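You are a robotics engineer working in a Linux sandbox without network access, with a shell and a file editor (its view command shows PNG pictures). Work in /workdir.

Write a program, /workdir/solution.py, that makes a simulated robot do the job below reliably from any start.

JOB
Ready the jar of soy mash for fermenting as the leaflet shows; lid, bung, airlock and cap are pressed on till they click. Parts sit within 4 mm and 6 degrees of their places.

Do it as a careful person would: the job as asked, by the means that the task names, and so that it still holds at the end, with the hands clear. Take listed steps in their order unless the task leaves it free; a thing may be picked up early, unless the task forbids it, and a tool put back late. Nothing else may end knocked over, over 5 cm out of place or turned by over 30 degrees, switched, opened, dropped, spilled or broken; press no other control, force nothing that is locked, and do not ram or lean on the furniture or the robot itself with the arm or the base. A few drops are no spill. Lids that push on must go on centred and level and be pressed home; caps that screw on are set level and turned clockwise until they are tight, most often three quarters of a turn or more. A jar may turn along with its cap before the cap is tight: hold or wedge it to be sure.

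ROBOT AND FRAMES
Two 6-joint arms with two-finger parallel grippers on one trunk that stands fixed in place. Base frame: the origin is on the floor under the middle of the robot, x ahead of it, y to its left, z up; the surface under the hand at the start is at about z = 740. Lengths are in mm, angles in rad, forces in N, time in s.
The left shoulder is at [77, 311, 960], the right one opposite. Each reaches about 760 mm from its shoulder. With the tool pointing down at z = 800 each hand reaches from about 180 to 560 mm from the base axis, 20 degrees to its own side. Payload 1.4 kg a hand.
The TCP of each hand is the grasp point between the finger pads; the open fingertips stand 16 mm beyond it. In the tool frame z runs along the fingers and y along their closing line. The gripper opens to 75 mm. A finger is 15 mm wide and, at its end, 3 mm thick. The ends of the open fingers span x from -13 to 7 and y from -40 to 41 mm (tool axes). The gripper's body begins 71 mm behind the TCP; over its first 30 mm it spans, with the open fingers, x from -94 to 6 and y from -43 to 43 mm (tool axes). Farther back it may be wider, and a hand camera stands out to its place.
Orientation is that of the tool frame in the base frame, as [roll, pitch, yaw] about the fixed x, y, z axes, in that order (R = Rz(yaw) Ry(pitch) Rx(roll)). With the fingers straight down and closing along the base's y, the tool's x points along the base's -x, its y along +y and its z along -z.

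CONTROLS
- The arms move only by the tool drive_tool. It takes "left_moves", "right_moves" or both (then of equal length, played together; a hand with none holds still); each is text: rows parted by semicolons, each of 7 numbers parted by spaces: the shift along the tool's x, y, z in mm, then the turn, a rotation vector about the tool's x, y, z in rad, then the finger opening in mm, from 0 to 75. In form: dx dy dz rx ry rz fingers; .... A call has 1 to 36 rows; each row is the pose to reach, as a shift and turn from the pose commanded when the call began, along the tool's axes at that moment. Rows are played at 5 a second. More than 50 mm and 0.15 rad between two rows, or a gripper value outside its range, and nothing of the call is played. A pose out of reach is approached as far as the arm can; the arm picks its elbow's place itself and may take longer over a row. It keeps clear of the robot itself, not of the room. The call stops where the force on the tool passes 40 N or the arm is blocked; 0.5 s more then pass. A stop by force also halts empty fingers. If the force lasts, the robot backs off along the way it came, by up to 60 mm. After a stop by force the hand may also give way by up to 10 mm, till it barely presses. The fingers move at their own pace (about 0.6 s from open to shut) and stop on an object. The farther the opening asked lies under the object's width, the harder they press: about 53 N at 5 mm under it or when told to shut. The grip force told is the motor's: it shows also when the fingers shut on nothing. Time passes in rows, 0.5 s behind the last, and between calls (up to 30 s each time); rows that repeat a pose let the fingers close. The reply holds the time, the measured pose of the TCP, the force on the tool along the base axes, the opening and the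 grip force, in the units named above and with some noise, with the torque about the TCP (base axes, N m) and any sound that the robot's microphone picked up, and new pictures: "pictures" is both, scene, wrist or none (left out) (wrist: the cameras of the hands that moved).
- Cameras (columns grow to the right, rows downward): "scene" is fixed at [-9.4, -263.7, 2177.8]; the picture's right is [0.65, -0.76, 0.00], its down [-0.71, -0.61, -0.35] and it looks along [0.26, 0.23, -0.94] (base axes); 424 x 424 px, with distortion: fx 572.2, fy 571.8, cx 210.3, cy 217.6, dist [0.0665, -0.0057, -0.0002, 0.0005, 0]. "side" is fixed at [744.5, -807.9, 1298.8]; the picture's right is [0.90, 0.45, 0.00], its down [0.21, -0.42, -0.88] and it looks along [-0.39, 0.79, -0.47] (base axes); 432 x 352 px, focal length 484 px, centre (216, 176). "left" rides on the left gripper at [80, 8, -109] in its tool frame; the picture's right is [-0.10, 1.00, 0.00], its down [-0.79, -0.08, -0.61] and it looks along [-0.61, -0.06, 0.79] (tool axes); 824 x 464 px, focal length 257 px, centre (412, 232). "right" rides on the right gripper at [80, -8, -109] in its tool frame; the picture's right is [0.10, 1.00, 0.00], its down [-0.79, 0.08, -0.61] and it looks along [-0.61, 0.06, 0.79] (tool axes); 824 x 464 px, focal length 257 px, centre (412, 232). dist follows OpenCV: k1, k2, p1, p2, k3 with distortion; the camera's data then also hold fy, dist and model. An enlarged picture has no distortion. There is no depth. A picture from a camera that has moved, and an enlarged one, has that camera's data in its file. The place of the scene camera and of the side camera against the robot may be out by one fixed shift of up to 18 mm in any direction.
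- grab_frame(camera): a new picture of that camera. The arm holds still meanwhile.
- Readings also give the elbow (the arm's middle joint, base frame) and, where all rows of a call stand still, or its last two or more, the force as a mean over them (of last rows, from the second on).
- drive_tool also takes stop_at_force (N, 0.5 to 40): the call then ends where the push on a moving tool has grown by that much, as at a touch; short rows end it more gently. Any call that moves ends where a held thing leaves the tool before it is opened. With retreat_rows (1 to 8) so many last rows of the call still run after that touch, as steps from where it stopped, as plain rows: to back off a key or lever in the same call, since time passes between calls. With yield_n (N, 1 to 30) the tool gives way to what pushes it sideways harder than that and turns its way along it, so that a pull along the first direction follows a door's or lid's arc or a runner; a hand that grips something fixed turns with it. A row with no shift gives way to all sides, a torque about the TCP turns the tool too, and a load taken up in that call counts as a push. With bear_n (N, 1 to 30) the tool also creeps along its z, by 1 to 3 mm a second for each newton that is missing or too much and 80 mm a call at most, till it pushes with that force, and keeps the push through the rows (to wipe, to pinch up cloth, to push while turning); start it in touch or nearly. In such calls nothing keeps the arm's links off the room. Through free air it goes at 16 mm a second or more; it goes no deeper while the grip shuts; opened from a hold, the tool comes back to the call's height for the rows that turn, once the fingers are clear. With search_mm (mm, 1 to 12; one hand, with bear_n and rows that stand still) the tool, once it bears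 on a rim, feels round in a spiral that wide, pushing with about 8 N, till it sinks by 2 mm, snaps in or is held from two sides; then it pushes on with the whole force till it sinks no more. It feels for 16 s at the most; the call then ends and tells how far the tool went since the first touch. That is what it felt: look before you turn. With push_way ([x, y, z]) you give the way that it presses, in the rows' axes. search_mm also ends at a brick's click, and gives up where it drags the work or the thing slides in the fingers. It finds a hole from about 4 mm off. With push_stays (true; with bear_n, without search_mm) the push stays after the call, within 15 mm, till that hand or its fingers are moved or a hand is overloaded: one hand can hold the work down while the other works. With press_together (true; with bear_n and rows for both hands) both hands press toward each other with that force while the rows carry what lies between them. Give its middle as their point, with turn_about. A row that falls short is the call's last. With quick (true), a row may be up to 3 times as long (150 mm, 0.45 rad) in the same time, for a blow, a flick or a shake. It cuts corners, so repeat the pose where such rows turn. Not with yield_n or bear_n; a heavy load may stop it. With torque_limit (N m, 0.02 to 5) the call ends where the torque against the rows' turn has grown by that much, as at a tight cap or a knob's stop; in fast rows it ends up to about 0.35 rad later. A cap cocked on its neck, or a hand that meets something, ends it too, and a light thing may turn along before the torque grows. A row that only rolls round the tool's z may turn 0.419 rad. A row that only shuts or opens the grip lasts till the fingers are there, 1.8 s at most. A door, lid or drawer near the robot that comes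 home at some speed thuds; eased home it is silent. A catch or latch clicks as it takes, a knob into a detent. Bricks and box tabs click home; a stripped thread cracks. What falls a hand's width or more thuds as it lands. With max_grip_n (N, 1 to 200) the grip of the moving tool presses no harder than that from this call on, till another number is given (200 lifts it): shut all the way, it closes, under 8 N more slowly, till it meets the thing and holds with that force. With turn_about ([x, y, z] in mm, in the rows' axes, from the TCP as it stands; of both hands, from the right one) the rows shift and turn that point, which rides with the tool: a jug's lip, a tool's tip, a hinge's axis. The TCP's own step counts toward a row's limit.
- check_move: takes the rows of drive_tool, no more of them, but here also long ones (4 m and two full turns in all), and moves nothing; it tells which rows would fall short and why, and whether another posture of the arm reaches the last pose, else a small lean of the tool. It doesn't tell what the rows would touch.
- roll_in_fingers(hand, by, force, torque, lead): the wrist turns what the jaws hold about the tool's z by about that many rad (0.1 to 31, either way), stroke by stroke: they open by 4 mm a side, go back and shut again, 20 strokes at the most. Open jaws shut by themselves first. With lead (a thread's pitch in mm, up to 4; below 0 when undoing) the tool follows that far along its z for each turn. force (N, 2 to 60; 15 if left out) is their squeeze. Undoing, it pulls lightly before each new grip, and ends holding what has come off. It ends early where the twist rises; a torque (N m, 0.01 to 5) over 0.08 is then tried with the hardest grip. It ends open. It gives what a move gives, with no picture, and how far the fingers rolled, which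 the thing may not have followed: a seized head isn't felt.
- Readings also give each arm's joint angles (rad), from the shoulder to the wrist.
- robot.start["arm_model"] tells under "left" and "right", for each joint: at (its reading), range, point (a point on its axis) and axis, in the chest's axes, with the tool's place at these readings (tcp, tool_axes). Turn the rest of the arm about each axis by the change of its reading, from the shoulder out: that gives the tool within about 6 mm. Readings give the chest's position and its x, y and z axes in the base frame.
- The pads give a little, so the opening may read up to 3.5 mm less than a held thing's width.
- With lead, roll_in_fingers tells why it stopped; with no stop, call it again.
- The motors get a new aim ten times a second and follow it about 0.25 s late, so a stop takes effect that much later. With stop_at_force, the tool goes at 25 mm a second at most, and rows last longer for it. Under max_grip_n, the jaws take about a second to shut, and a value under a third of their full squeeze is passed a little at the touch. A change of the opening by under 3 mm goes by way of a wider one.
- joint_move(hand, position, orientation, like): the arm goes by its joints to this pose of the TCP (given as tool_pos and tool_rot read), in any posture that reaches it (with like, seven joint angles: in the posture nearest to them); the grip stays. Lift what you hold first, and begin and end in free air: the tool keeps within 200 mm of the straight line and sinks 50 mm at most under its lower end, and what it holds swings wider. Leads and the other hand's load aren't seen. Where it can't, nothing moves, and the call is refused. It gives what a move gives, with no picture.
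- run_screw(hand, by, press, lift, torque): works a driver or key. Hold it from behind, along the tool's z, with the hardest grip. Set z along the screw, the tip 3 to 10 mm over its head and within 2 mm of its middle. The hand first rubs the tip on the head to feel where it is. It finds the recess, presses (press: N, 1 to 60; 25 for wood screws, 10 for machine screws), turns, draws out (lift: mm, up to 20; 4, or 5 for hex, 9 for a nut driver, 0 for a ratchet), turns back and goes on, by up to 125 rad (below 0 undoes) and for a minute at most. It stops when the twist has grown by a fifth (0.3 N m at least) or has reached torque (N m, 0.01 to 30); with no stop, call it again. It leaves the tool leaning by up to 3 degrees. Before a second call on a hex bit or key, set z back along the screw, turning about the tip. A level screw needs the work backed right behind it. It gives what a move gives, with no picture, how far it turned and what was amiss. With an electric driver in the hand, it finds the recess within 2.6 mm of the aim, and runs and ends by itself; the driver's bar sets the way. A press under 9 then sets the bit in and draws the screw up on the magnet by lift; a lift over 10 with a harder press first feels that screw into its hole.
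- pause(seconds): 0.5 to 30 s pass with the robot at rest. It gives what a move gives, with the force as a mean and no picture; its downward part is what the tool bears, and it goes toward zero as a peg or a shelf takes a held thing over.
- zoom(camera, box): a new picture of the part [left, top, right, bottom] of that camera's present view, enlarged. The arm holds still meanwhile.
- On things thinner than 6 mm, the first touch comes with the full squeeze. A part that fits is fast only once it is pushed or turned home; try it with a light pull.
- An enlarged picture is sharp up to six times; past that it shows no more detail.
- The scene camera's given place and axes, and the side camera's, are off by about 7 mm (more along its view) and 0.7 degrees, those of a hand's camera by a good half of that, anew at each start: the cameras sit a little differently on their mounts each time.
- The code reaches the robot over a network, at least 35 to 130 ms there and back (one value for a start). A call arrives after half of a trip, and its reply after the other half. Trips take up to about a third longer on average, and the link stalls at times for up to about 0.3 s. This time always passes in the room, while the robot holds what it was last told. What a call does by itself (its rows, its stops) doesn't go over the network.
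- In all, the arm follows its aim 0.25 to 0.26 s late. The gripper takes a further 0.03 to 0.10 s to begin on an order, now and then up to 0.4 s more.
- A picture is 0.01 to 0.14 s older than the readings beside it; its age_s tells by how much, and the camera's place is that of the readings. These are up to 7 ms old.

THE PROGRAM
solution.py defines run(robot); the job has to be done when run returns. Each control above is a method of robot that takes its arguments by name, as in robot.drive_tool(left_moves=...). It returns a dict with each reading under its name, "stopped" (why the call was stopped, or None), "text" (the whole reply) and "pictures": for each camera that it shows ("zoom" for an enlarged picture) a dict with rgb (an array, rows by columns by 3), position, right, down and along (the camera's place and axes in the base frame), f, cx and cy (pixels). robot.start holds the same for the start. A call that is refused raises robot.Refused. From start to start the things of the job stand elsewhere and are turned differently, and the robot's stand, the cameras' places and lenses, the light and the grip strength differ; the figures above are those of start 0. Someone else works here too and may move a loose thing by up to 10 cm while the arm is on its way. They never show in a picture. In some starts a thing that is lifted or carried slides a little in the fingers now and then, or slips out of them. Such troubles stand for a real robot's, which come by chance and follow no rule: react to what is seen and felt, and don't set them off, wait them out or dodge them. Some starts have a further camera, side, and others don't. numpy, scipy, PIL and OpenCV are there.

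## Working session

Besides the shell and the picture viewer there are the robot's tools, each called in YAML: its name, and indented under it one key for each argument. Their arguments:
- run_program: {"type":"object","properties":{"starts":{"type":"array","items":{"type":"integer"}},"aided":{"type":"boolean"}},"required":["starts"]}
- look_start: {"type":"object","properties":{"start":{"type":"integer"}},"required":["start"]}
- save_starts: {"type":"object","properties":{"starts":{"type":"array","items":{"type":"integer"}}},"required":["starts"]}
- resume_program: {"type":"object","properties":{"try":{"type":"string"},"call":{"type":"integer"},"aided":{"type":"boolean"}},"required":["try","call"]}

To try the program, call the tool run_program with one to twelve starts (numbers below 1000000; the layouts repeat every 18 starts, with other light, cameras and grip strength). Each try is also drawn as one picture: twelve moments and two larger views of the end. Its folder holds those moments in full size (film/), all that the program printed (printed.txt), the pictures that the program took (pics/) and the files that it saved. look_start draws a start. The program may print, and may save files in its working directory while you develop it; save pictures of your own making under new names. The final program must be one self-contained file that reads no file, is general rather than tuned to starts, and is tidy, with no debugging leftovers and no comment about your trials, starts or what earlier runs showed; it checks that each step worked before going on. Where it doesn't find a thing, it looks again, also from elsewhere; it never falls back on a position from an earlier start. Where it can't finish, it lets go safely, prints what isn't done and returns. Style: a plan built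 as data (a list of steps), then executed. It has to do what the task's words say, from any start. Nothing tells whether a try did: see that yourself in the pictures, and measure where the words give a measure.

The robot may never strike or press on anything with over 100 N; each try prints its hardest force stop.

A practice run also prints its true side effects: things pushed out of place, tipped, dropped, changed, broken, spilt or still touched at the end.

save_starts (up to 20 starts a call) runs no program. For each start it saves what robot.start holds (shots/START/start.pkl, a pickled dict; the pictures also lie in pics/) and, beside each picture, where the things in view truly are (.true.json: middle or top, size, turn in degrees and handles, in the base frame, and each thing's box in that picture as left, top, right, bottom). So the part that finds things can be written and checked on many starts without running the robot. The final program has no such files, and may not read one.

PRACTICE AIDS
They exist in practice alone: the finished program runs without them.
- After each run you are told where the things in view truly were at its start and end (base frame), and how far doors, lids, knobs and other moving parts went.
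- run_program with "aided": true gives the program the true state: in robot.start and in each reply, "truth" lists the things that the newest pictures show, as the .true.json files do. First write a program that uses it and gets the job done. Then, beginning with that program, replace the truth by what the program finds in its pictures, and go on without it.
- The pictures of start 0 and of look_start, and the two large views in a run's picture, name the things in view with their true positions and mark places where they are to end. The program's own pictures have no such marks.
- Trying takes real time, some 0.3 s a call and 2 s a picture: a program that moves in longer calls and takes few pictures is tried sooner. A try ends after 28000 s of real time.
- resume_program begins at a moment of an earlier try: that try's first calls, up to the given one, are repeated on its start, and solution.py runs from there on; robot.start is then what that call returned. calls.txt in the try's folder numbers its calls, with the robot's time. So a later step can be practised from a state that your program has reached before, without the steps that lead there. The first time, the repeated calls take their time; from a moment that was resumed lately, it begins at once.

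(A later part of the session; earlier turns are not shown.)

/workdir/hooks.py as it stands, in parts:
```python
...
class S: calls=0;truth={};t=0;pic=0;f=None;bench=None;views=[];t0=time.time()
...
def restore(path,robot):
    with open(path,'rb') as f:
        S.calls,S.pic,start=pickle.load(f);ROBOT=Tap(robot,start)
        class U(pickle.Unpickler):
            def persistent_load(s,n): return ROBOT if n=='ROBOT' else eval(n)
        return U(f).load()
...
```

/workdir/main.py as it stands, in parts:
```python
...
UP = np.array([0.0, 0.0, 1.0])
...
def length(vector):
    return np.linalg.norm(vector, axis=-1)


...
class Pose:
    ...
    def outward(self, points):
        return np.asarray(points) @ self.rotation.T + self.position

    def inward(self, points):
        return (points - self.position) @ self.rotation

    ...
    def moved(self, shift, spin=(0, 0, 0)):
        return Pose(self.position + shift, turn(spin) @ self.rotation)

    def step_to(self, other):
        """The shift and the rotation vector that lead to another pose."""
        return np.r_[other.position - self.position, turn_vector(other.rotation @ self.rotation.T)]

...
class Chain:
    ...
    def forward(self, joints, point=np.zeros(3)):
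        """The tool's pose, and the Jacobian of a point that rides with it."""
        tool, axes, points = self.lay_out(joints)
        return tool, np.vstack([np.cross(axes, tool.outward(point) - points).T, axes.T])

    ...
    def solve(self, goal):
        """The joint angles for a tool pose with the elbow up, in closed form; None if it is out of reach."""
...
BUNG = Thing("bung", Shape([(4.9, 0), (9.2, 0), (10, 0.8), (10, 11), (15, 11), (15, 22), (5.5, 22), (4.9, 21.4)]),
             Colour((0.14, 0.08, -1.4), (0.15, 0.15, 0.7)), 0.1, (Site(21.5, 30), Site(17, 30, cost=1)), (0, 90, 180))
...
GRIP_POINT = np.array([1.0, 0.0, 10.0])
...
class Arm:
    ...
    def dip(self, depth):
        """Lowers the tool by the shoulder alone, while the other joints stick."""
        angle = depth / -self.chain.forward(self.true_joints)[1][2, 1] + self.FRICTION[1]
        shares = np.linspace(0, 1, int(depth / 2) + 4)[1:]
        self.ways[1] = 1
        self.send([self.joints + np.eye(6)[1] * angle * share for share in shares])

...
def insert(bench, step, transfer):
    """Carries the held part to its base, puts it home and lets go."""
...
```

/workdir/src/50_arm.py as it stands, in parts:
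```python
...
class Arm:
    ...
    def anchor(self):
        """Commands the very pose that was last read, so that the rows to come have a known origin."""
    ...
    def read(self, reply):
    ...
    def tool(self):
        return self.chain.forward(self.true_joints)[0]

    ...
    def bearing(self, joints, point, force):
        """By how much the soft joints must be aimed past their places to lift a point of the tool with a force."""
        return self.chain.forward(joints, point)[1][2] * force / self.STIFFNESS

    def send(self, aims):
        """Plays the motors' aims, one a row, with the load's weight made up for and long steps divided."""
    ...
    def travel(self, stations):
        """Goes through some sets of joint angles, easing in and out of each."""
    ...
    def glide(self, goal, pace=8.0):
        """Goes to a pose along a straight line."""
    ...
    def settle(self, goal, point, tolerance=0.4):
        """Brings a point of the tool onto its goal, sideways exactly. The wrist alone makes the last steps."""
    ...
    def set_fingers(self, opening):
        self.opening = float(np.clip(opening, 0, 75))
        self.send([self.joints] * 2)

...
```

View /tmp/a.png

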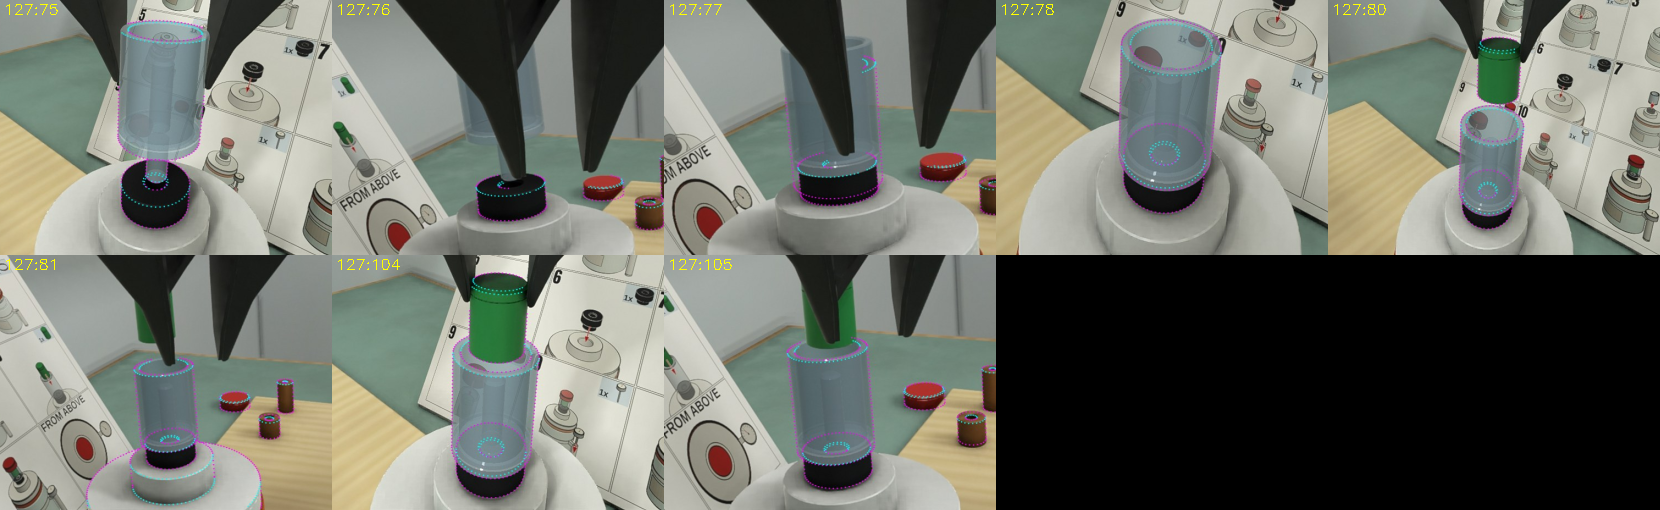

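```bash
cd /workdir; for s in 128 129 132 134; do echo "## $s"; sed -n '/=== STEP 4/,$p' runs/025_start$s/trace.txt | grep "=== STEP\|heard\|press\|lower\|CHECK\|SETBACK\|fingers [1-9]" | cut -c1-135 | head -32; done
```

```text
## 128
[185 407] === STEP 4 lid real 981 cpu 132
[230 502] SETBACK the lid does not come into line
[248 525] === STEP 4 lid real 1340 cpu 189
[270 592] lower True vs seat [ 0.4 -0.3  2.4  0.1  0.1] F [1.8 1.2 1.4]
[271 597] press 10 moved [-0.7 -0.4 -0.6] F [-0.8 -1.3  0.6] clicks 0
[272 601] CALL drive_tool None ['heard: snap']
[272 601] press 15 moved [ 0.2  0.3 -1.2] F [-1.  -0.7  0.1] clicks 1
[273 602] fingers 56 -> 56.6 tool [506.2  59.6 881.5] F [-0.1  0.4  0.2]
[276 605] CHECK lid True [ 0.8  0.5 -0.7 -0.2 -0.3]
[276 605] === STEP 5 bung real 1545 cpu 205
[299 668] lower True vs seat [0.6 0.1 1.6 0.3 0.1] F [-1.2 -0.6  0.9]
[300 672] CALL drive_tool None ['heard: snap']
[300 672] press 10 moved [-0.5 -0.1 -1.4] F [-2.  -1.9  0.5] clicks 2
[301 673] fingers 36 -> 35.9 tool [505.3  58.8 900.6] F [-3.6 -3.7 -1.3]
[304 675] CHECK bung True [ 0.2 -0.2  1.2 -0.9 -0.5]
[304 675] === STEP 6 airlock real 1670 cpu 225
[370 787] lower True vs seat [-0.1 -0.1  1.5  0.2  0. ] F [-5.  -2.7 -0.1]
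[371 792] CALL drive_tool None ['heard: snap, pop']
[371 792] press 10 moved [-1.   0.3 -1. ] F [-1.  -1.3  0.2] clicks 3
[372 793] fingers 41 -> 40.5 tool [506.3  58.4 929.8] F [-0.8 -0.3 -0.4]
[375 795] CHECK airlock True [-0.3 -0.3  0.7 -0.5  0.4]
[375 795] === STEP 7 float real 1932 cpu 255
[399 862] lower True vs seat [-0.4 -0.1 20.7 -0.2  0.1] F [2.8 2.8 1.4]
[400 863] fingers 29 -> 22.2 tool [504.3  56.8 952.1] F [ 0.5 -0.2  0.2]
[405 865] SETBACK the float is not to be seen in its place
[421 889] === STEP 7 float real 2146 cpu 296
[424 914] SETBACK the left arm did not get there (out of reach)
[441 926] === STEP 7 float real 2211 cpu 314
[442 951] SETBACK the left arm did not get there (out of reach)
[459 965] === STEP 7 float real 2272 cpu 327
[460 983] SETBACK the left arm did not get there (out of reach)
## 129
[141 304] === STEP 4 lid real 696 cpu 105
[169 378] lower True vs seat [-0.7  0.8  1.5  0.2 -0.1] F [-4.8 -2.2 -1.8]
[170 382] press 10 moved [-0.5  0.2 -0.3] F [0.8 1.4 1. ] clicks 0
[171 387] CALL drive_tool None ['heard: snap']
[171 387] press 15 moved [-0.4  0.7 -1.6] F [-4.1 -2.1 -0.8] clicks 1
[172 388] fingers 57 -> 56.6 tool [547.   71.7 882.6] F [-2.  -1.2 -0.9]
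[175 390] CHECK lid True [ 0.1 -0.3  0.4  0.1  0.2]
[175 390] === STEP 5 bung real 941 cpu 130
[217 471] lower False vs seat [ 0.7  1.4  8.2  0.3 -0.1] F [-1.4 -1.5  3.2]
[232 492] lower True vs seat [-0.   0.5  1.4  0.1 -0. ] F [4.1 3.8 1.4]
[233 496] CALL drive_tool None ['heard: snap']
[233 496] press 10 moved [-0.1 -1.1 -1.3] F [-3.9 -3.6 -0.6] clicks 2
[234 497] fingers 36 -> 36.3 tool [549.3  69.7 898.4] F [2.7 1.4 0.7]
[237 500] CHECK bung True [ 0.  -0.3  0.8 -0.3 -0.5]
[237 500] === STEP 6 airlock real 1242 cpu 160
[271 574] lower True vs seat [ 0.8  0.3  1.1  0.1 -0.2] F [-1.2 -0.8  1.4]
[272 579] CALL drive_tool None ['heard: snap, pop']
[272 579] press 10 moved [-0.8  0.2 -1.2] F [-2.4 -1.5  0.2] clicks 3
[273 580] fingers 41 -> 40.9 tool [547.4  69.3 928.1] F [-2.8 -3.  -1.5]
[278 582] CHECK airlock True [ 0.9  0.8  0.6  0.7 -0.6]
[278 582] === STEP 7 float real 1459 cpu 186
[282 612] SETBACK the float is not where it was
[301 628] === STEP 7 float real 1526 cpu 206
[336 722] lower True vs seat [-0.1  0.4 27.5  0.1  0.1] F [0.1 0.3 0.1]
[337 723] fingers 28 -> 28.1 tool [551.1  77.  956.5] F [ 1.8 -0.5 -0.3]
[342 725] CHECK float False [-0.   0.6  4.9  0.9  0.2]
[342 725] SETBACK the float cannot be taken as it lies
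[360 750] === STEP 7 float real 1742 cpu 246
[360 750] SETBACK the float is not to be seen
[378 766] === STEP 7 float real 1773 cpu 254
[378 766] SETBACK the float is not to be seen
## 132
[183 384] === STEP 4 lid real 928 cpu 131
[219 467] lower True vs seat [ 0.5 -0.1  2.8  0.2 -0. ] F [2.5 2.1 1.8]
[220 472] press 10 moved [-0.7  0.3 -0.4] F [0.8 0.7 1.3] clicks 0
[221 476] press 15 moved [ 0.  -0.1 -0.1] F [-1.3 -2.   0.5] clicks 0
[222 480] CALL drive_tool None ['heard: snap']
[222 480] press 20 moved [-0.1  0.9 -1.2] F [-1.5 -1.5  0.1] clicks 1
[223 481] fingers 57 -> 56.9 tool [508.   16.5 881.9] F [0.4 0.  0.2]
[226 484] CHECK lid True [-0.3  0.2  0.5 -0.3  0.3]
[226 484] === STEP 5 bung real 1208 cpu 156
[240 551] fingers 36 -> 36.5 tool [ 326.1 -487.   774.7] F [ 0.   0.  -0.1]
[275 634] lower True vs seat [ 0.7  0.9  1.1 -0.1 -0.2] F [-1.4 -1.8  0.9]
[276 639] CALL drive_tool None ['heard: snap']
[276 639] press 10 moved [-0.5 -0.8 -1.2] F [0.2 0.4 0.5] clicks 2
[277 640] fingers 36 -> 36.5 tool [508.8  15.8 900.2] F [ 2.5  1.3 -0.1]
[280 642] CHECK bung True [ 0.2 -0.3  0.6 -1.2 -0.7]
[280 642] === STEP 6 airlock real 1537 cpu 216
[305 706] lower True vs seat [ 1.8 -0.2 -0.1 -0.1 -0.4] F [-4.7 -3.2 -1.6]
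[306 710] CALL drive_tool None ['heard: snap, pop']
[306 710] press 10 moved [-0.1 -0.5 -1. ] F [0.7 0.3 1.4] clicks 3
[307 711] fingers 41 -> 40.8 tool [508.2  14.5 928.3] F [2.1 2.1 0. ]
[310 714] CHECK airlock True [ 0.1  0.   1.   0.2 -0.1]
[310 714] === STEP 7 float real 1674 cpu 236
[333 774] lower True vs seat [-0.1 -0.7 23.2 -0.2  0.2] F [-1.4 -1.7 -0.1]
[334 775] fingers 29 -> 28.5 tool [505.6  11.7 953.4] F [ 0.5  0.2 -0.1]
[339 777] CHECK float False [-2.2  0.8  5.9 -0.1  0.2]
[339 777] SETBACK the float cannot be taken as it lies
[357 803] === STEP 7 float real 1861 cpu 274
[357 803] SETBACK the float is not to be seen
[375 823] === STEP 7 float real 1903 cpu 286
[375 823] SETBACK the float is not to be seen
[393 842] === STEP 7 float real 1944 cpu 297
[393 842] SETBACK the float is not to be seen
## 134
[245 524] === STEP 4 lid real 1369 cpu 187
[254 552] SETBACK the right arm did not get there (stopped in row 9 (right hand): the held thing left the tool; the commanded pose is n
[257 555] fingers 8 -> 7.9 tool [ 621.7 -382.5  883.3] F [ 0.3 -0.2  0.5]
[274 570] === STEP 4 lid real 1488 cpu 211
[311 670] lower True vs seat [ 0.4 -0.6  1.8 -0.  -0.2] F [ 0.5 -0.3  2.2]
[312 674] press 10 moved [-0.4 -0.1 -0.3] F [-0.8  0.   0.5] clicks 0
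[313 679] press 15 moved [-0.6  0.5 -0.2] F [-3.  -1.2 -0.2] clicks 0
[314 683] CALL drive_tool None ['heard: snap']
[314 683] press 20 moved [ 0.1  0.  -1. ] F [-0.4  0.2  1. ] clicks 1
[315 684] fingers 57 -> 57.0 tool [ 518.2 -123.6  883.8] F [1.4 1.4 1.4]
[318 686] CHECK lid True [-0.1 -0.2  0.3 -0.1  0.1]
[318 686] === STEP 5 bung real 1715 cpu 240
[340 745] lower True vs seat [-0.3  1.   1.6  0.1 -0.2] F [ 0.   0.2 -0.5]
[341 749] CALL drive_tool None ['heard: snap']
[341 749] press 10 moved [-0.3 -0.1 -1.4] F [-2.3 -0.6  1. ] clicks 2
[342 750] fingers 36 -> 36.1 tool [ 515.2 -124.1  898.8] F [ 0.2 -0.1  0.3]
[345 752] CHECK bung True [ 0.1 -0.2  1.  -0.5 -0.5]
[345 752] === STEP 6 airlock real 1859 cpu 258
[347 765] SETBACK the airlock is not where it was
[364 781] === STEP 6 airlock real 1932 cpu 283
[372 825] SETBACK the right arm did not get there (out of reach)
[375 828] SETBACK the right arm did not get there (out of reach)
[378 832] SETBACK the right arm did not get there (out of reach)
```

```bash
cd /workdir; sed -n '268,275p' runs/025_start129/calls.txt | cut -c1-260
cat > solution.py <<'E'
import sys,os
os.environ['OMP_NUM_THREADS']='1'
sys.path.insert(0,'/workdir')
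import hooks
from hooks import *
def run(robot):
    B=restore('/workdir/runs/025_start129/ck6.pkl',robot);arm=B.arms[1]
    for a in B.arms: a.read(robot.start)
    arm.opening=0;arm.ways[1]=1;arm.anchor()
    j0=arm.joints.copy();p0=arm.tool;push=arm.bearing(arm.true_joints,GRIP_POINT,-1);last=0
    for F in 0,2,4,5,6,7,8,10,8,6,4,2,1,0:
        try: arm.send([j0+push*f for f in (*np.linspace(last,F,4)[1:],F,F)])
        except Setback as e: print(e)
        last=F;r=S.last
        print(F,(p0.step_to(arm.tool)*[1,1,1,57,57,57]).round(2).tolist(),r['right_wrist_force'],[l for l in r['text'].split('\n') if 'heard' in l])
E
```

```text
268 567.1 s zoom
269 568.4 s zoom
270 571.9 s drive_tool
271 574.4 s drive_tool
272 578.8 s drive_tool
273 579.8 s drive_tool
274 582.5 s drive_tool
275 582.5 s zoom
```

resume_program:
  try: "025_start129"
  call: 271

```text
start 129: the program ran to its end; ended at 597 s after 15 calls; force stops 0; side effects: jar airlock is still touched; picture: runs/026_start129/film.png
truly, at the start (base frame, mm): mash jar middle [554.0, 52.0, 800.0], turned -83.0 degrees; pressing plate middle [676.0, 345.0, 763.0], turned 27.0 degrees; stoneware weight middle [473.0, 385.0, 758.0], turned -90.0 degrees; stoneware weight middle [473.0, 295.0, 758.0], turned -90.0 degrees; sealing ring middle [568.0, 215.0, 754.0], turned -90.0 degrees; airlock float middle [464.0, -41.0, 754.0], turned 8.0 degrees; dial thermometer middle [623.0, -342.0, 766.0], turned 174.0 degrees; jar lid middle [614.0, -125.0, 765.0], turned 91.0 degrees; bored bung middle [460.0, -213.0, 761.0], turned -100.0 degrees; airlock middle [399.0, -134.0, 773.0], turned 116.0 degrees; airlock cap middle [396.0, -312.0, 747.0], turned 179.0 degrees; weight board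 middle [533.0, 290.0, 745.0], turned -90.0 degrees
truly, at the end (base frame, mm): mash jar middle [554.0, 52.0, 800.0], turned -83.0 degrees; pressing plate middle [550.0, 67.0, 829.0], turned -7.0 degrees; stoneware weight middle [549.0, 67.0, 835.0], turned -119.0 degrees; stoneware weight middle [550.0, 68.0, 819.0], turned -98.0 degrees; sealing ring middle [561.0, 276.0, 754.0], turned -90.0 degrees; airlock float middle [464.0, -41.0, 754.0], turned 8.0 degrees; dial thermometer middle [623.0, -342.0, 766.0], turned 174.0 degrees; jar lid middle [553.0, 68.0, 865.0], turned 111.0 degrees; bored bung middle [552.0, 68.0, 881.0], turned -80.0 degrees; airlock middle [552.0, 68.0, 905.0], turned 126.0 degrees; airlock cap middle [396.0, -312.0, 747.0], turned 179.0 degrees; weight board middle [533.0, 290.0, 745.0], turned -90.0 degrees; jar leaflet middle [789.0, 47.0, 873.0], turned -89.0 degrees; airlock board middle [533.0, -210.0, 765.0], turned -90.0 degrees
0 [0.0, 0.0, 0.0, 0.0, 0.0, 0.0] [-1.1, 0.2, 0.4] []
2 [-0.99, -0.2, -1.7, -0.18, 0.22, 0.06] [1.0, 1.1, 1.1] ['heard: snap, pop']
4 [-1.17, -1.2, -2.39, -0.25, 0.31, 0.06] [0.4, 0.3, 3.6] []
5 [-1.06, -1.5, -2.7, -0.32, 0.4, 0.11] [-0.3, -0.5, 2.9] []
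6 [-1.77, -0.81, -2.99, -0.34, 0.3, 0.14] [0.1, 2.1, 4.8] []
7 [-1.86, -0.7, -3.3, -0.43, 0.53, 0.28] [1.1, 1.1, 7.4] []
8 [-1.44, -1.39, -3.61, -0.56, 0.57, 0.2] [1.3, 1.4, 8.4] []
10 [-2.94, -1.3, -4.8, -0.73, 0.72, 0.27] [-1.3, -0.7, 9.4] []
8 [-1.95, -0.7, -3.61, -0.56, 0.57, 0.31] [-0.4, -0.2, 7.0] []
6 [-1.76, -0.4, -3.01, -0.46, 0.5, 0.3] [0.9, 0.2, 6.5] []
4 [-0.86, -1.0, -2.4, -0.28, 0.35, 0.11] [-2.5, -1.1, 3.1] []
2 [-0.66, -1.2, -1.7, -0.25, 0.31, 0.11] [-0.8, 0.1, 2.3] []
1 [-0.77, -0.8, -1.5, -0.25, 0.31, 0.11] [-2.9, -1.9, 0.6] []
0 [-0.58, -0.5, -1.1, -0.18, 0.22, 0.11] [-2.1, -1.4, -0.7] []
```

```bash
cd /workdir; cat > xp.py <<'E'
import hooks
from hooks import *
def setup(robot,ck='025_start129/ck6.pkl',side=1,opening=0):
    B=restore('/workdir/runs/'+ck,robot);arm=B.arms[side]
    for a in B.arms: a.read(robot.start)
    arm.opening=opening;arm.ways[1]=1;arm.anchor();S.p0=arm.tool;return B,arm
def rep(arm,tag):
    r=S.last;print(tag,(S.p0.step_to(arm.tool)*[1,1,1,57,57,57]).round(1).tolist(),r[arm.side+'_wrist_force'],'w',arm.width,r[arm.side+'_finger_force'],[l for l in r['text'].split('\n') if 'heard' in l])
def ramp(arm,forces,n=3):
    j0=arm.joints.copy();push=arm.bearing(arm.true_joints,GRIP_POINT,-1);last=0
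    for F in forces:
        try: arm.send([j0+push*f for f in (*np.linspace(last,F,n+1)[1:],F,F)])
        except Setback as e: print(e)
        last=F;rep(arm,'F%g'%F)
def grip_force(arm,n):
    arm.read(arm.robot.drive_tool(**{arm.side+'_moves':';'.join(['0 0 0 0 0 0 %g'%arm.opening]*4)},max_grip_n=n));rep(arm,'grip%g'%n)
E
cat > solution.py <<'E'
import sys,os
os.environ['OMP_NUM_THREADS']='1'
sys.path.insert(0,'/workdir')
from xp import *
def run(robot):
    B,arm=setup(robot);hold=arm.tool
    arm.set_fingers(42);rep(arm,'open')
    tip=np.array([6,0,16.]);top=hold.outward(GRIP_POINT)+16*UP
    goal=hold.moved(top+3*UP-hold.outward(tip))
    arm.glide(goal,4);arm.set_fingers(28);arm.settle(goal,tip);rep(arm,'over')
    arm.dip(3);rep(arm,'dip');ramp(arm,(2,4,6,10,0))
    arm.glide(goal.moved(5*UP),4);arm.set_fingers(44);arm.glide(hold.moved(-UP),4);arm.settle(hold.moved(-UP),GRIP_POINT);arm.set_fingers(0);rep(arm,'regrip')
    ramp(arm,(-2,-4,-6,-8,-10))
E
```

```text
(no output)
```

resume_program:
  try: "025_start129"
  call: 271

```text
start 129: the program ran to its end; ended at 613 s after 28 calls; force stops 0; side effects: jar airlock is still touched; picture: runs/027_start129/film.png
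truly, at the start (base frame, mm): mash jar middle [554.0, 52.0, 800.0], turned -83.0 degrees; pressing plate middle [676.0, 345.0, 763.0], turned 27.0 degrees; stoneware weight middle [473.0, 385.0, 758.0], turned -90.0 degrees; stoneware weight middle [473.0, 295.0, 758.0], turned -90.0 degrees; sealing ring middle [568.0, 215.0, 754.0], turned -90.0 degrees; airlock float middle [464.0, -41.0, 754.0], turned 8.0 degrees; dial thermometer middle [623.0, -342.0, 766.0], turned 174.0 degrees; jar lid middle [614.0, -125.0, 765.0], turned 91.0 degrees; bored bung middle [460.0, -213.0, 761.0], turned -100.0 degrees; airlock middle [399.0, -134.0, 773.0], turned 116.0 degrees; airlock cap middle [396.0, -312.0, 747.0], turned 179.0 degrees; weight board middle [533.0, 290.0, 745.0], turned -90.0 degrees
truly, at the end (base frame, mm): mash jar middle [555.0, 52.0, 800.0], turned -83.0 degrees; pressing plate middle [551.0, 68.0, 829.0], turned -7.0 degrees; stoneware weight middle [550.0, 67.0, 835.0], turned -119.0 degrees; stoneware weight middle [550.0, 68.0, 819.0], turned -98.0 degrees; sealing ring middle [561.0, 276.0, 754.0], turned -90.0 degrees; airlock float middle [464.0, -41.0, 754.0], turned 8.0 degrees; dial thermometer middle [623.0, -342.0, 766.0], turned 174.0 degrees; jar lid middle [553.0, 69.0, 865.0], turned 111.0 degrees; bored bung middle [587.0, 94.0, 959.0], turned -80.0 degrees; airlock middle [583.0, 91.0, 983.0], turned 125.0 degrees; airlock cap middle [396.0, -312.0, 747.0], turned 179.0 degrees; weight board middle [533.0, 290.0, 745.0], turned -90.0 degrees; jar leaflet middle [789.0, 47.0, 873.0], turned -89.0 degrees; airlock board middle [533.0, -210.0, 765.0], turned -90.0 degrees
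open [-0.0, -0.0, -0.0, -0.0, -0.0, 0.1] [-1.0, 0.2, -0.3] w 42.1 0.1 []
over [-1.2, -1.0, 27.4, 0.4, 0.1, 0.4] [-1.4, -0.6, -0.6] w 28.2 0.1 []
dip [-1.5, -0.4, 25.4, 0.3, 0.2, 0.5] [-4.8, -4.4, 0.0] w 28.2 0.0 []
F2 [-2.2, -0.1, 24.7, 0.2, 0.3, 0.6] [-1.0, -1.4, 1.3] w 28.2 0.1 []
F4 [-3.7, -1.5, 22.9, -0.2, 0.7, 0.6] [1.9, 2.0, 4.9] w 28.2 0.0 ['heard: snap']
F6 [-4.0, -1.8, 21.8, -0.4, 0.9, 0.5] [-1.9, -1.5, 5.2] w 28.2 0.0 []
F10 [-4.5, -2.7, 20.1, -0.5, 1.1, 0.6] [-1.6, -1.3, 8.4] w 28.2 0.0 []
F0 [-2.3, -1.4, 24.2, 0.0, 0.5, 0.5] [-4.3, -3.3, -2.7] w 28.2 0.1 []
regrip [-0.2, 0.8, -2.0, 0.1, -0.1, 0.1] [-0.5, 0.0, 0.4] w 32.9 54.4 []
F-2 [0.7, 0.6, -1.4, 0.3, -0.3, 0.1] [0.2, -0.8, -0.8] w 32.9 54.1 []
F-4 [0.8, 1.2, 0.4, 0.3, -0.4, 0.1] [-1.5, -0.8, -1.2] w 32.9 54.0 []
F-6 [1.0, 1.1, 4.3, 0.7, -0.8, 0.1] [1.1, 1.2, -2.2] w 32.9 54.2 []
F-8 [20.8, 15.4, 56.7, 6.5, -8.3, 0.1] [0.1, 1.1, -0.2] w 32.9 54.0 []
F-10 [26.0, 19.6, 72.9, 8.2, -10.7, 0.0] [2.1, 1.3, -0.7] w 32.9 53.8 []
```

```bash
cd /workdir; cat > solution.py <<'E'
import sys,os
os.environ['OMP_NUM_THREADS']='1'
sys.path.insert(0,'/workdir')
from xp import *
def run(robot):
    B,arm=setup(robot);hold=arm.tool
    arm.glide(hold.moved(40*UP),4);rep(arm,'out')
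    up=arm.tool;arm.travel([arm.chain.solve(arm.parking)]);arm.glide(arm.tool.moved([0,0,-200]),10);arm.set_fingers(50);arm.glide(arm.parking,10)
    arm.travel([arm.chain.solve(up)])
    g=hold.moved(UP*(21.5-53));arm.opening=42;arm.glide(g,5);arm.settle(g,GRIP_POINT);arm.set_fingers(0);S.p0=arm.tool;rep(arm,'bung')
    ramp(arm,(-2,-3,-4,-5,-6,-8,-10))
    arm.glide(g.moved(14*UP),4);arm.settle(g.moved(14*UP),GRIP_POINT);arm.dip(8);arm.glide(g,3);rep(arm,'in');ramp(arm,(2,4,6,10,0));ramp(arm,(-2,-3,-4,-5,-6,-8,-10))
E
```

```text
(no output)
```

resume_program:
  try: "025_start129"
  call: 271

```text
start 129: the program ran to its end; ended at 664 s after 46 calls; force stops 0; side effects: jar bung is still touched; picture: runs/028_start129/film.png
truly, at the start (base frame, mm): mash jar middle [554.0, 52.0, 800.0], turned -83.0 degrees; pressing plate middle [676.0, 345.0, 763.0], turned 27.0 degrees; stoneware weight middle [473.0, 385.0, 758.0], turned -90.0 degrees; stoneware weight middle [473.0, 295.0, 758.0], turned -90.0 degrees; sealing ring middle [568.0, 215.0, 754.0], turned -90.0 degrees; airlock float middle [464.0, -41.0, 754.0], turned 8.0 degrees; dial thermometer middle [623.0, -342.0, 766.0], turned 174.0 degrees; jar lid middle [614.0, -125.0, 765.0], turned 91.0 degrees; bored bung middle [460.0, -213.0, 761.0], turned -100.0 degrees; airlock middle [399.0, -134.0, 773.0], turned 116.0 degrees; airlock cap middle [396.0, -312.0, 747.0], turned 179.0 degrees; weight board middle [533.0, 290.0, 745.0], turned -90.0 degrees
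truly, at the end (base frame, mm): mash jar middle [549.0, 47.0, 800.0], turned -80.0 degrees; pressing plate middle [545.0, 63.0, 829.0], turned -4.0 degrees; stoneware weight middle [544.0, 62.0, 835.0], turned -116.0 degrees; stoneware weight middle [544.0, 63.0, 819.0], turned -96.0 degrees; sealing ring middle [561.0, 276.0, 754.0], turned -90.0 degrees; airlock float middle [464.0, -41.0, 754.0], turned 8.0 degrees; dial thermometer middle [623.0, -342.0, 766.0], turned 174.0 degrees; jar lid middle [547.0, 64.0, 865.0], turned 113.0 degrees; bored bung middle [587.0, 94.0, 976.0], turned -74.0 degrees; airlock middle [287.0, -453.0, 757.0], turned 86.0 degrees; airlock cap middle [396.0, -312.0, 747.0], turned 179.0 degrees; weight board middle [533.0, 290.0, 745.0], turned -90.0 degrees; jar leaflet middle [789.0, 47.0, 873.0], turned -89.0 degrees; airlock board middle [533.0, -210.0, 765.0], turned -90.0 degrees
out [0.3, 0.8, 43.7, 0.2, -0.2, 0.1] [4.0, 1.8, 1.2] w 33.0 53.5 []
bung [0.0, 0.0, 0.0, 0.0, 0.0, 0.0] [1.7, 0.6, 0.0] w 28.4 53.3 []
F-2 [0.4, 0.4, 0.5, 0.1, -0.1, -0.1] [-1.6, -0.1, -2.3] w 28.3 54.3 []
F-3 [0.4, 0.6, 0.8, 0.2, -0.1, -0.0] [-0.6, -1.1, -2.4] w 28.4 53.6 []
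F-4 [1.1, -0.1, 1.5, 0.2, -0.2, -0.1] [1.5, 2.0, -2.5] w 28.4 53.8 []
F-5 [1.0, 0.3, 1.8, 0.2, -0.2, -0.0] [1.5, 2.2, -5.4] w 28.4 54.2 []
F-6 [0.8, 0.6, 2.0, 0.2, -0.2, -0.1] [1.1, 0.8, -6.3] w 28.3 54.0 []
F-8 [0.8, 1.2, 2.6, 0.3, -0.4, -0.1] [1.9, 0.9, -7.5] w 28.3 53.9 []
the right arm did not get there (stopped in row 5 (right hand): the arm was blocked; the commanded pose is now the measured one)
F-10 [0.0, 0.0, 0.1, -0.1, -0.0, 0.0] [0.3, 0.5, -2.8] w 28.3 54.0 []
in [1.9, 2.0, 8.6, 0.4, -0.8, -0.2] [-6.9, -5.5, 1.1] w 27.6 54.1 []
F2 [1.7, 1.9, 8.7, 0.4, -0.8, -0.2] [-1.6, -1.0, 1.9] w 27.6 53.5 []
F4 [1.5, 1.1, 7.8, 0.3, -0.7, -0.2] [-1.2, -0.5, 3.7] w 27.6 54.0 []
F6 [1.1, 1.5, 7.4, 0.2, -0.7, -0.1] [-0.9, -1.5, 4.6] w 27.6 53.2 []
F10 [-0.1, 1.1, 5.9, -0.0, -0.4, -0.0] [-0.4, 0.9, 8.5] w 27.6 54.3 []
F0 [3.1, 1.9, 9.6, 0.6, -1.0, -0.3] [-0.6, 0.1, 0.0] w 27.6 53.9 []
F-2 [6.6, 4.6, 14.7, 1.5, -2.2, -0.4] [-1.8, -1.1, -0.6] w 27.6 53.9 []
F-3 [10.5, 7.3, 20.5, 2.5, -3.4, -0.4] [1.1, 1.1, -1.5] w 27.6 53.6 []
F-4 [14.2, 10.2, 30.7, 3.5, -4.7, -0.4] [-0.1, -0.4, -1.0] w 27.6 54.1 []
F-5 [17.6, 13.5, 40.0, 4.4, -5.8, -0.4] [-0.3, -0.6, -1.9] w 27.6 53.4 []
F-6 [20.0, 15.4, 50.8, 5.4, -7.1, -0.3] [-0.2, 0.0, -1.4] w 27.6 53.5 []
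F-8 [24.9, 17.6, 69.5, 7.3, -9.6, -0.4] [0.5, 1.3, -0.9] w 27.6 54.0 []
F-10 [30.9, 23.1, 90.3, 9.5, -12.5, -0.5] [0.9, 0.2, -2.1] w 27.6 53.7 []
```

```bash
cd /workdir; cut -c1-150 runs/027_start129/trace.txt; echo; cut -c1-150 runs/028_start129/trace.txt;  grep -h "heard" runs/025*/trace.txt | sed 's/.*heard/heard/' | sort | uniq -c
```

```text
[239 576] fingers 42 -> 42.1 tool [547.9  68.9 929.9] F [-1.   0.2 -0.3]
[241 579] CALL drive_tool None ['heard: pop']
[241 579] fingers 28 -> 28.2 tool [547.2  67.2 953.1] F [3.  1.8 0.6]
[245 584] settle n=4 [ 0.3  0.2 -0.7 -0.4 -0.1 -0.4]
[248 588] CALL drive_tool None ['heard: snap']
[253 596] fingers 44 -> 44.1 tool [546.9  67.7 962.4] F [-0.5  0.2 -0.6]
[259 604] settle n=5 [ 0.1 -0.3  1.4 -0.   0.1 -0.1]
[260 606] fingers 0 -> 32.9 tool [547.7  69.7 927.9] F [-0.5  0.   0.4]

[242 591] fingers 50 -> 49.9 tool [ 278.3 -449.3  789.3] F [ 0.1 -0.4 -0.4]
[249 613] settle n=4 [ 0.   0.1 -0.5 -0.1  0.1 -0. ]
[250 614] fingers 0 -> 28.4 tool [547.6  69.2 898.9] F [1.7 0.6 0. ]
[257 626] CALL drive_tool stopped in row 5 (right hand): the arm was blocked; the commanded pose is now the measured one ['stops so far: 1', 'stopped 
[257 626] SETBACK the right arm did not get there (stopped in row 5 (right hand): the arm was blocked; the commanded pose is now the measured one)
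[266 638] CALL drive_tool None ['heard: pop', 'stops so far: 1']
[269 642] settle n=11 [ 0.  -0.2 -0.  -0.2  0.5  0.5]
     10 heard: snap']
      4 heard: snap, pop']
```

```bash
cd /workdir; cat >> xp.py <<'E'
def side_ramp(arm,forces,d):
    j0=arm.joints.copy();push=arm.chain.forward(arm.true_joints,GRIP_POINT)[1][:3].T@d/arm.STIFFNESS
    for F in forces:
        arm.send([j0+push*F]*3);rep(arm,'S%g'%F)
        if 'pop' in S.last['text']: break
    arm.send([j0]*3)
def on_rim(arm,hold,h=16):
    arm.set_fingers(44);tip=np.array([6,0,16.]);top=hold.outward(GRIP_POINT)+h*UP
    goal=hold.moved(top+3*UP-hold.outward(tip))
    arm.glide(goal.moved(10*UP),4);arm.set_fingers(28);arm.glide(goal.moved(2*UP),4);arm.settle(goal.moved(UP),tip);rep(arm,'over');return goal
E
cat > solution.py <<'E'
import sys,os
os.environ['OMP_NUM_THREADS']='1'
sys.path.insert(0,'/workdir')
from xp import *
def run(robot):
    B,arm=setup(robot);hold=arm.tool
    goal=on_rim(arm,hold)
    arm.dip(4);rep(arm,'dip');ramp(arm,(1,2,3,4,6,0))
    arm.glide(goal.moved(8*UP),4);arm.set_fingers(44);arm.glide(hold.moved(-UP),4);arm.settle(hold.moved(-UP),GRIP_POINT);arm.set_fingers(0);rep(arm,'regrip')
    side_ramp(arm,(.5,1,1.5,2,2.5,3,4,5,6),arm.tool.rotation[:,1])
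    ramp(arm,(5,12,0));g=arm.tool
    for up in 4,8,14:
        arm.glide(g.moved(up*UP),3);rep(arm,'up%d'%up);arm.glide(g,3);rep(arm,'down');ramp(arm,(6,0))
E
```

```text
(no output)
```

resume_program:
  try: "025_start129"
  call: 271

```text
start 129: the program ran to its end; ended at 654 s after 56 calls; force stops 0; side effects: jar airlock is still touched; picture: runs/029_start129/film.png
truly, at the start (base frame, mm): mash jar middle [554.0, 52.0, 800.0], turned -83.0 degrees; pressing plate middle [676.0, 345.0, 763.0], turned 27.0 degrees; stoneware weight middle [473.0, 385.0, 758.0], turned -90.0 degrees; stoneware weight middle [473.0, 295.0, 758.0], turned -90.0 degrees; sealing ring middle [568.0, 215.0, 754.0], turned -90.0 degrees; airlock float middle [464.0, -41.0, 754.0], turned 8.0 degrees; dial thermometer middle [623.0, -342.0, 766.0], turned 174.0 degrees; jar lid middle [614.0, -125.0, 765.0], turned 91.0 degrees; bored bung middle [460.0, -213.0, 761.0], turned -100.0 degrees; airlock middle [399.0, -134.0, 773.0], turned 116.0 degrees; airlock cap middle [396.0, -312.0, 747.0], turned 179.0 degrees; weight board middle [533.0, 290.0, 745.0], turned -90.0 degrees
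truly, at the end (base frame, mm): mash jar middle [554.0, 52.0, 800.0], turned -83.0 degrees; pressing plate middle [550.0, 68.0, 829.0], turned -7.0 degrees; stoneware weight middle [549.0, 67.0, 835.0], turned -119.0 degrees; stoneware weight middle [550.0, 68.0, 819.0], turned -98.0 degrees; sealing ring middle [561.0, 276.0, 754.0], turned -90.0 degrees; airlock float middle [464.0, -41.0, 754.0], turned 8.0 degrees; dial thermometer middle [623.0, -342.0, 766.0], turned 174.0 degrees; jar lid middle [552.0, 69.0, 865.0], turned 111.0 degrees; bored bung middle [552.0, 69.0, 881.0], turned -79.0 degrees; airlock middle [552.0, 69.0, 905.0], turned 126.0 degrees; airlock cap middle [396.0, -312.0, 747.0], turned 179.0 degrees; weight board middle [533.0, 290.0, 745.0], turned -90.0 degrees; jar leaflet middle [789.0, 47.0, 873.0], turned -89.0 degrees; airlock board middle [533.0, -210.0, 765.0], turned -90.0 degrees
over [-1.1, -0.4, 26.3, 0.3, 0.2, 0.1] [-0.2, -0.3, -0.3] w 28.2 0.1 []
dip [-1.3, -0.9, 24.4, 0.2, 0.3, 0.2] [-0.8, -0.4, 0.5] w 28.2 0.1 []
F1 [-0.6, -0.7, 24.2, 0.4, 0.2, 0.2] [0.9, 0.0, 1.4] w 28.2 0.1 []
F2 [-1.3, -0.3, 23.6, 0.3, 0.3, 0.4] [3.0, 2.4, 3.4] w 28.2 0.0 []
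F3 [-2.2, -0.4, 22.4, 0.1, 0.4, 0.2] [0.2, -0.7, 2.6] w 28.2 0.0 ['heard: snap']
F4 [-1.9, -0.5, 22.0, 0.2, 0.3, 0.2] [-0.9, -0.5, 2.9] w 28.2 0.1 []
F6 [-2.3, -0.4, 21.3, 0.1, 0.4, 0.3] [1.6, 0.5, 6.3] w 28.2 0.0 []
F0 [-0.8, -0.3, 23.5, 0.4, 0.1, 0.2] [-1.5, -1.0, -1.0] w 28.2 0.0 []
regrip [-0.5, 0.7, -0.5, 0.2, -0.1, -0.0] [-1.4, 0.0, 0.2] w 32.6 53.4 ['heard: pop']
S0.5 [-1.5, 1.7, -0.4, 0.4, -0.0, 0.3] [0.8, 1.0, 0.4] w 32.6 54.3 []
S1 [-1.9, 2.1, -0.4, 0.4, -0.0, 0.3] [1.7, 0.2, 0.1] w 32.6 53.9 []
S1.5 [-2.0, 2.9, -0.4, 0.4, 0.0, 0.4] [2.2, 0.1, 0.8] w 32.6 53.8 []
S2 [-2.2, 3.2, -0.3, 0.4, 0.0, 0.4] [3.2, 0.4, 0.7] w 32.6 53.3 []
S2.5 [-2.5, 3.4, -0.3, 0.5, -0.0, 0.5] [1.4, -0.9, 0.7] w 32.6 54.8 []
S3 [-2.9, 3.5, -0.3, 0.5, -0.1, 0.5] [2.9, -0.5, 0.8] w 32.6 54.4 []
S4 [-3.1, 4.0, -0.2, 0.5, -0.0, 0.6] [1.7, -2.9, 0.3] w 32.6 53.9 []
S5 [-3.4, 4.3, -0.2, 0.6, -0.0, 0.7] [4.6, -1.8, 1.0] w 32.6 54.2 []
S6 [-3.7, 5.1, -0.2, 0.6, -0.0, 0.8] [4.5, -3.1, 0.1] w 32.6 53.4 []
F5 [-1.3, 0.0, -2.1, 0.2, -0.2, 0.3] [0.1, 0.7, 5.2] w 32.6 54.1 []
the right arm did not get there (stopped in row 5 (right hand): the arm was blocked; the commanded pose is now the measured one)
F12 [0.2, 0.8, -0.4, 0.1, -0.2, 0.2] [0.9, 0.4, -0.3] w 32.6 54.3 []
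F0 [-0.5, 0.9, -0.7, 0.3, -0.4, 0.3] [3.7, 3.4, 2.6] w 32.6 54.5 []
up4 [-0.9, 1.2, -0.5, 0.3, -0.3, 0.3] [-3.1, -2.8, -0.2] w 32.6 53.9 []
down [-1.0, 1.3, -0.7, 0.2, -0.3, 0.3] [-0.8, -0.4, 0.0] w 32.6 54.3 []
F6 [-1.7, 0.4, -2.8, -0.0, -0.1, 0.4] [2.3, 1.6, 7.0] w 32.6 54.2 []
F0 [-1.2, 1.2, -0.7, 0.1, -0.1, 0.3] [0.3, 0.6, -0.3] w 32.6 54.0 []
up8 [-1.6, 1.1, 2.4, 0.1, -0.1, 0.4] [6.0, 3.8, 0.8] w 32.6 53.8 []
down [-0.6, 1.3, -0.3, 0.3, -0.4, 0.3] [0.9, 1.3, 2.6] w 32.6 54.1 []
F6 [-1.9, 0.2, -3.2, -0.1, 0.1, 0.4] [1.3, 0.8, 5.6] w 32.6 54.1 []
F0 [-1.1, 0.5, -1.3, 0.1, -0.2, 0.3] [1.7, 1.4, 0.7] w 32.6 54.0 []
up14 [-2.0, 0.0, 9.0, -0.2, 0.2, 0.3] [1.8, 1.6, 1.4] w 32.6 53.7 []
down [-0.6, 1.3, -0.2, 0.2, -0.4, 0.3] [1.9, 0.0, 1.8] w 32.6 54.2 []
F6 [-1.5, -0.4, -3.5, -0.2, 0.1, 0.5] [0.9, 0.7, 5.3] w 32.6 53.8 []
F0 [-0.8, 0.6, -1.2, 0.1, -0.2, 0.3] [2.9, 1.4, 2.6] w 32.6 54.0 []
```

```bash
cd /workdir; grep heard runs/029_start129/trace.txt
```

```text
[257 601] CALL drive_tool None ['heard: snap']
[268 617] CALL drive_tool None ['heard: pop']
```

```bash
cd /workdir; cat > solution.py <<'E'
import sys,os
os.environ['OMP_NUM_THREADS']='1'
sys.path.insert(0,'/workdir')
from xp import *
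def run(robot):
    B,arm=setup(robot);hold=arm.tool
    goal=on_rim(arm,hold)
    arm.dip(4);rep(arm,'dip');ramp(arm,(3,4,0))
    arm.glide(goal.moved(8*UP),4);arm.set_fingers(44);arm.glide(hold.moved(-UP),4);arm.settle(hold.moved(-UP),GRIP_POINT);rep(arm,'beside')
    j0=arm.joints.copy();J=arm.chain.forward(arm.true_joints,GRIP_POINT)[1];lev=length(J[:3,4]);print('lever',lev)
    for mm in range(5,30):
        aim=j0+np.eye(6)[4]*mm/lev;arm.send([aim]*3)
        print(mm,'went %.1f F %.2f'%((arm.joints-j0)[4]*lev,((aim-arm.joints)[4]-0.007)*1e4/lev),'pop' in S.last['text'],end='; ')
        if 'pop' in S.last['text']: break
    arm.glide(hold.moved(-UP),3);arm.settle(hold.moved(-UP),GRIP_POINT);arm.set_fingers(0);rep(arm,'regrip');g=arm.tool
    arm.glide(g.moved(40*UP),3);rep(arm,'up');arm.glide(g.moved(15*UP),3);arm.settle(g.moved(14*UP),GRIP_POINT);arm.dip(8);arm.glide(g,3);rep(arm,'down');ramp(arm,(3,6,10,0));ramp(arm,(-3,-5,-7))
E
```

```text
(no output)
```

resume_program:
  try: "025_start129"
  call: 271

```text
start 129: the program ran to its end; ended at 676 s after 74 calls; force stops 0; side effects: jar airlock is still touched; picture: runs/030_start129/film.png
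truly, at the start (base frame, mm): mash jar middle [554.0, 52.0, 800.0], turned -83.0 degrees; pressing plate middle [676.0, 345.0, 763.0], turned 27.0 degrees; stoneware weight middle [473.0, 385.0, 758.0], turned -90.0 degrees; stoneware weight middle [473.0, 295.0, 758.0], turned -90.0 degrees; sealing ring middle [568.0, 215.0, 754.0], turned -90.0 degrees; airlock float middle [464.0, -41.0, 754.0], turned 8.0 degrees; dial thermometer middle [623.0, -342.0, 766.0], turned 174.0 degrees; jar lid middle [614.0, -125.0, 765.0], turned 91.0 degrees; bored bung middle [460.0, -213.0, 761.0], turned -100.0 degrees; airlock middle [399.0, -134.0, 773.0], turned 116.0 degrees; airlock cap middle [396.0, -312.0, 747.0], turned 179.0 degrees; weight board middle [533.0, 290.0, 745.0], turned -90.0 degrees
truly, at the end (base frame, mm): mash jar middle [555.0, 52.0, 800.0], turned -83.0 degrees; pressing plate middle [551.0, 68.0, 829.0], turned -7.0 degrees; stoneware weight middle [550.0, 67.0, 835.0], turned -119.0 degrees; stoneware weight middle [551.0, 68.0, 819.0], turned -98.0 degrees; sealing ring middle [561.0, 276.0, 754.0], turned -90.0 degrees; airlock float middle [464.0, -41.0, 754.0], turned 8.0 degrees; dial thermometer middle [623.0, -342.0, 766.0], turned 174.0 degrees; jar lid middle [553.0, 69.0, 865.0], turned 111.0 degrees; bored bung middle [574.0, 84.0, 924.0], turned -79.0 degrees; airlock middle [571.0, 82.0, 948.0], turned 126.0 degrees; airlock cap middle [396.0, -312.0, 747.0], turned 179.0 degrees; weight board middle [533.0, 290.0, 745.0], turned -90.0 degrees; jar leaflet middle [789.0, 47.0, 873.0], turned -89.0 degrees; airlock board middle [533.0, -210.0, 765.0], turned -90.0 degrees
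over [-0.6, -0.9, 26.9, 0.3, 0.2, 0.2] [-0.4, -0.4, -0.4] w 28.2 0.0 []
dip [-1.4, -0.9, 25.1, 0.2, 0.3, 0.2] [0.9, 0.6, 0.6] w 28.2 0.0 []
F3 [-3.1, -1.4, 22.5, -0.2, 0.6, 0.3] [-1.0, 0.1, 2.4] w 28.2 0.0 ['heard: snap']
F4 [-2.3, -1.1, 22.0, -0.1, 0.5, 0.1] [3.7, 2.1, 5.3] w 28.2 0.0 []
F0 [-1.5, -1.5, 23.8, 0.1, 0.3, 0.1] [-3.0, -1.8, -1.3] w 28.2 0.1 []
beside [-0.3, -0.1, -2.6, 0.3, -0.2, -0.1] [1.1, 0.5, 0.4] w 44.1 0.2 []
lever 176.296516211401
5 went 3.5 F 0.07 False; 6 went 4.4 F 0.11 False; 7 went 4.8 F 0.31 False; 8 went 4.9 F 0.60 False; 9 went 5.1 F 0.85 False; 10 went 5.7 F 0.99 False; 11 went 7.1 F 0.87 False; 12 went 7.0 F 1.22 False; 13 went 9.4 F 0.77 False; 14 went 9.3 F 1.11 False; 15 went 10.1 F 1.17 False; 16 went 11.1 F 1.18 False; 17 went 11.1 F 1.51 False; 18 went 11.3 F 1.76 False; 19 went 12.1 F 1.81 False; 20 went 13.3 F 1.76 False; 21 went 13.2 F 2.12 False; 22 went 13.4 F 2.37 False; 23 went 15.4 F 2.06 False; 24 went 15.4 F 2.38 False; 25 went 16.6 F 2.31 False; 26 went 17.7 F 2.28 False; 27 went 17.7 F 2.61 False; 28 went 18.6 F 2.63 False; 29 went 19.0 F 2.82 False; regrip [-0.2, 0.5, -0.9, 0.0, -0.1, 0.0] [-3.4, -1.9, -0.3] w 33.0 54.2 ['heard: pop']
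up [-0.9, 0.9, 39.0, -0.0, -0.0, 0.2] [0.4, -0.6, 0.1] w 33.0 54.0 []
down [-0.3, 1.2, -0.1, 0.1, -0.2, 0.3] [1.5, 0.8, 1.3] w 33.2 53.9 []
F3 [-0.8, 1.1, -1.1, -0.1, -0.1, 0.2] [0.4, 1.0, 3.3] w 33.2 54.0 []
F6 [-1.4, 0.5, -3.2, -0.3, 0.2, 0.4] [1.2, 0.0, 5.8] w 33.2 54.0 []
F10 [-3.1, 0.3, -4.8, -0.5, 0.5, 0.4] [-2.9, -2.4, 8.0] w 33.2 54.4 []
F0 [-1.3, 1.5, -0.8, 0.1, -0.1, 0.3] [-0.7, -0.4, -1.2] w 33.2 54.3 []
F-3 [-0.8, 3.1, 1.2, 0.3, -0.4, 0.2] [-0.1, 0.1, -1.6] w 33.2 54.4 []
F-5 [-0.7, 3.1, 1.9, 0.3, -0.4, 0.3] [0.4, 0.2, -0.8] w 33.2 54.6 []
F-7 [14.9, 13.7, 40.5, 5.0, -6.5, 0.2] [2.4, 0.3, -1.0] w 33.2 53.9 []
```

```bash
cd /workdir; grep heard runs/030_start129/trace.txt
```

```text
[248 589] CALL drive_tool None ['heard: snap']
[288 641] CALL drive_tool None ['heard: pop']
```

```bash
cd /workdir
cat > solution.py <<'E'
import sys,os
os.environ['OMP_NUM_THREADS']='1'
sys.path.insert(0,'/workdir')
from xp import *
def run(robot):
    B,arm=setup(robot);hold=arm.tool
    grip_force(arm,4);grip_force(arm,4)
    ramp(arm,(1,2,3,4,5,6,0))
    arm.set_fingers(44);rep(arm,'open');arm.glide(hold.moved(-UP),4);arm.settle(hold.moved(-UP),GRIP_POINT);rep(arm,'beside')
    j0=arm.joints.copy();J=arm.chain.forward(arm.true_joints,GRIP_POINT)[1];push=J[:3].T@arm.tool.rotation[:,1]/arm.STIFFNESS
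    for F in np.arange(1,14,.7):
        aim=j0+push*F;arm.send([aim]*3)
        print('%.1f: went %.1f F %.2f'%(F,S.p0.inward(arm.tool.position)[1],((aim-arm.joints)[4]-0.007)*1e4/length(J[:3,4])),'pop' in S.last['text'],end='; ')
        if 'pop' in S.last['text']: break
E
```

```text
(no output)
```

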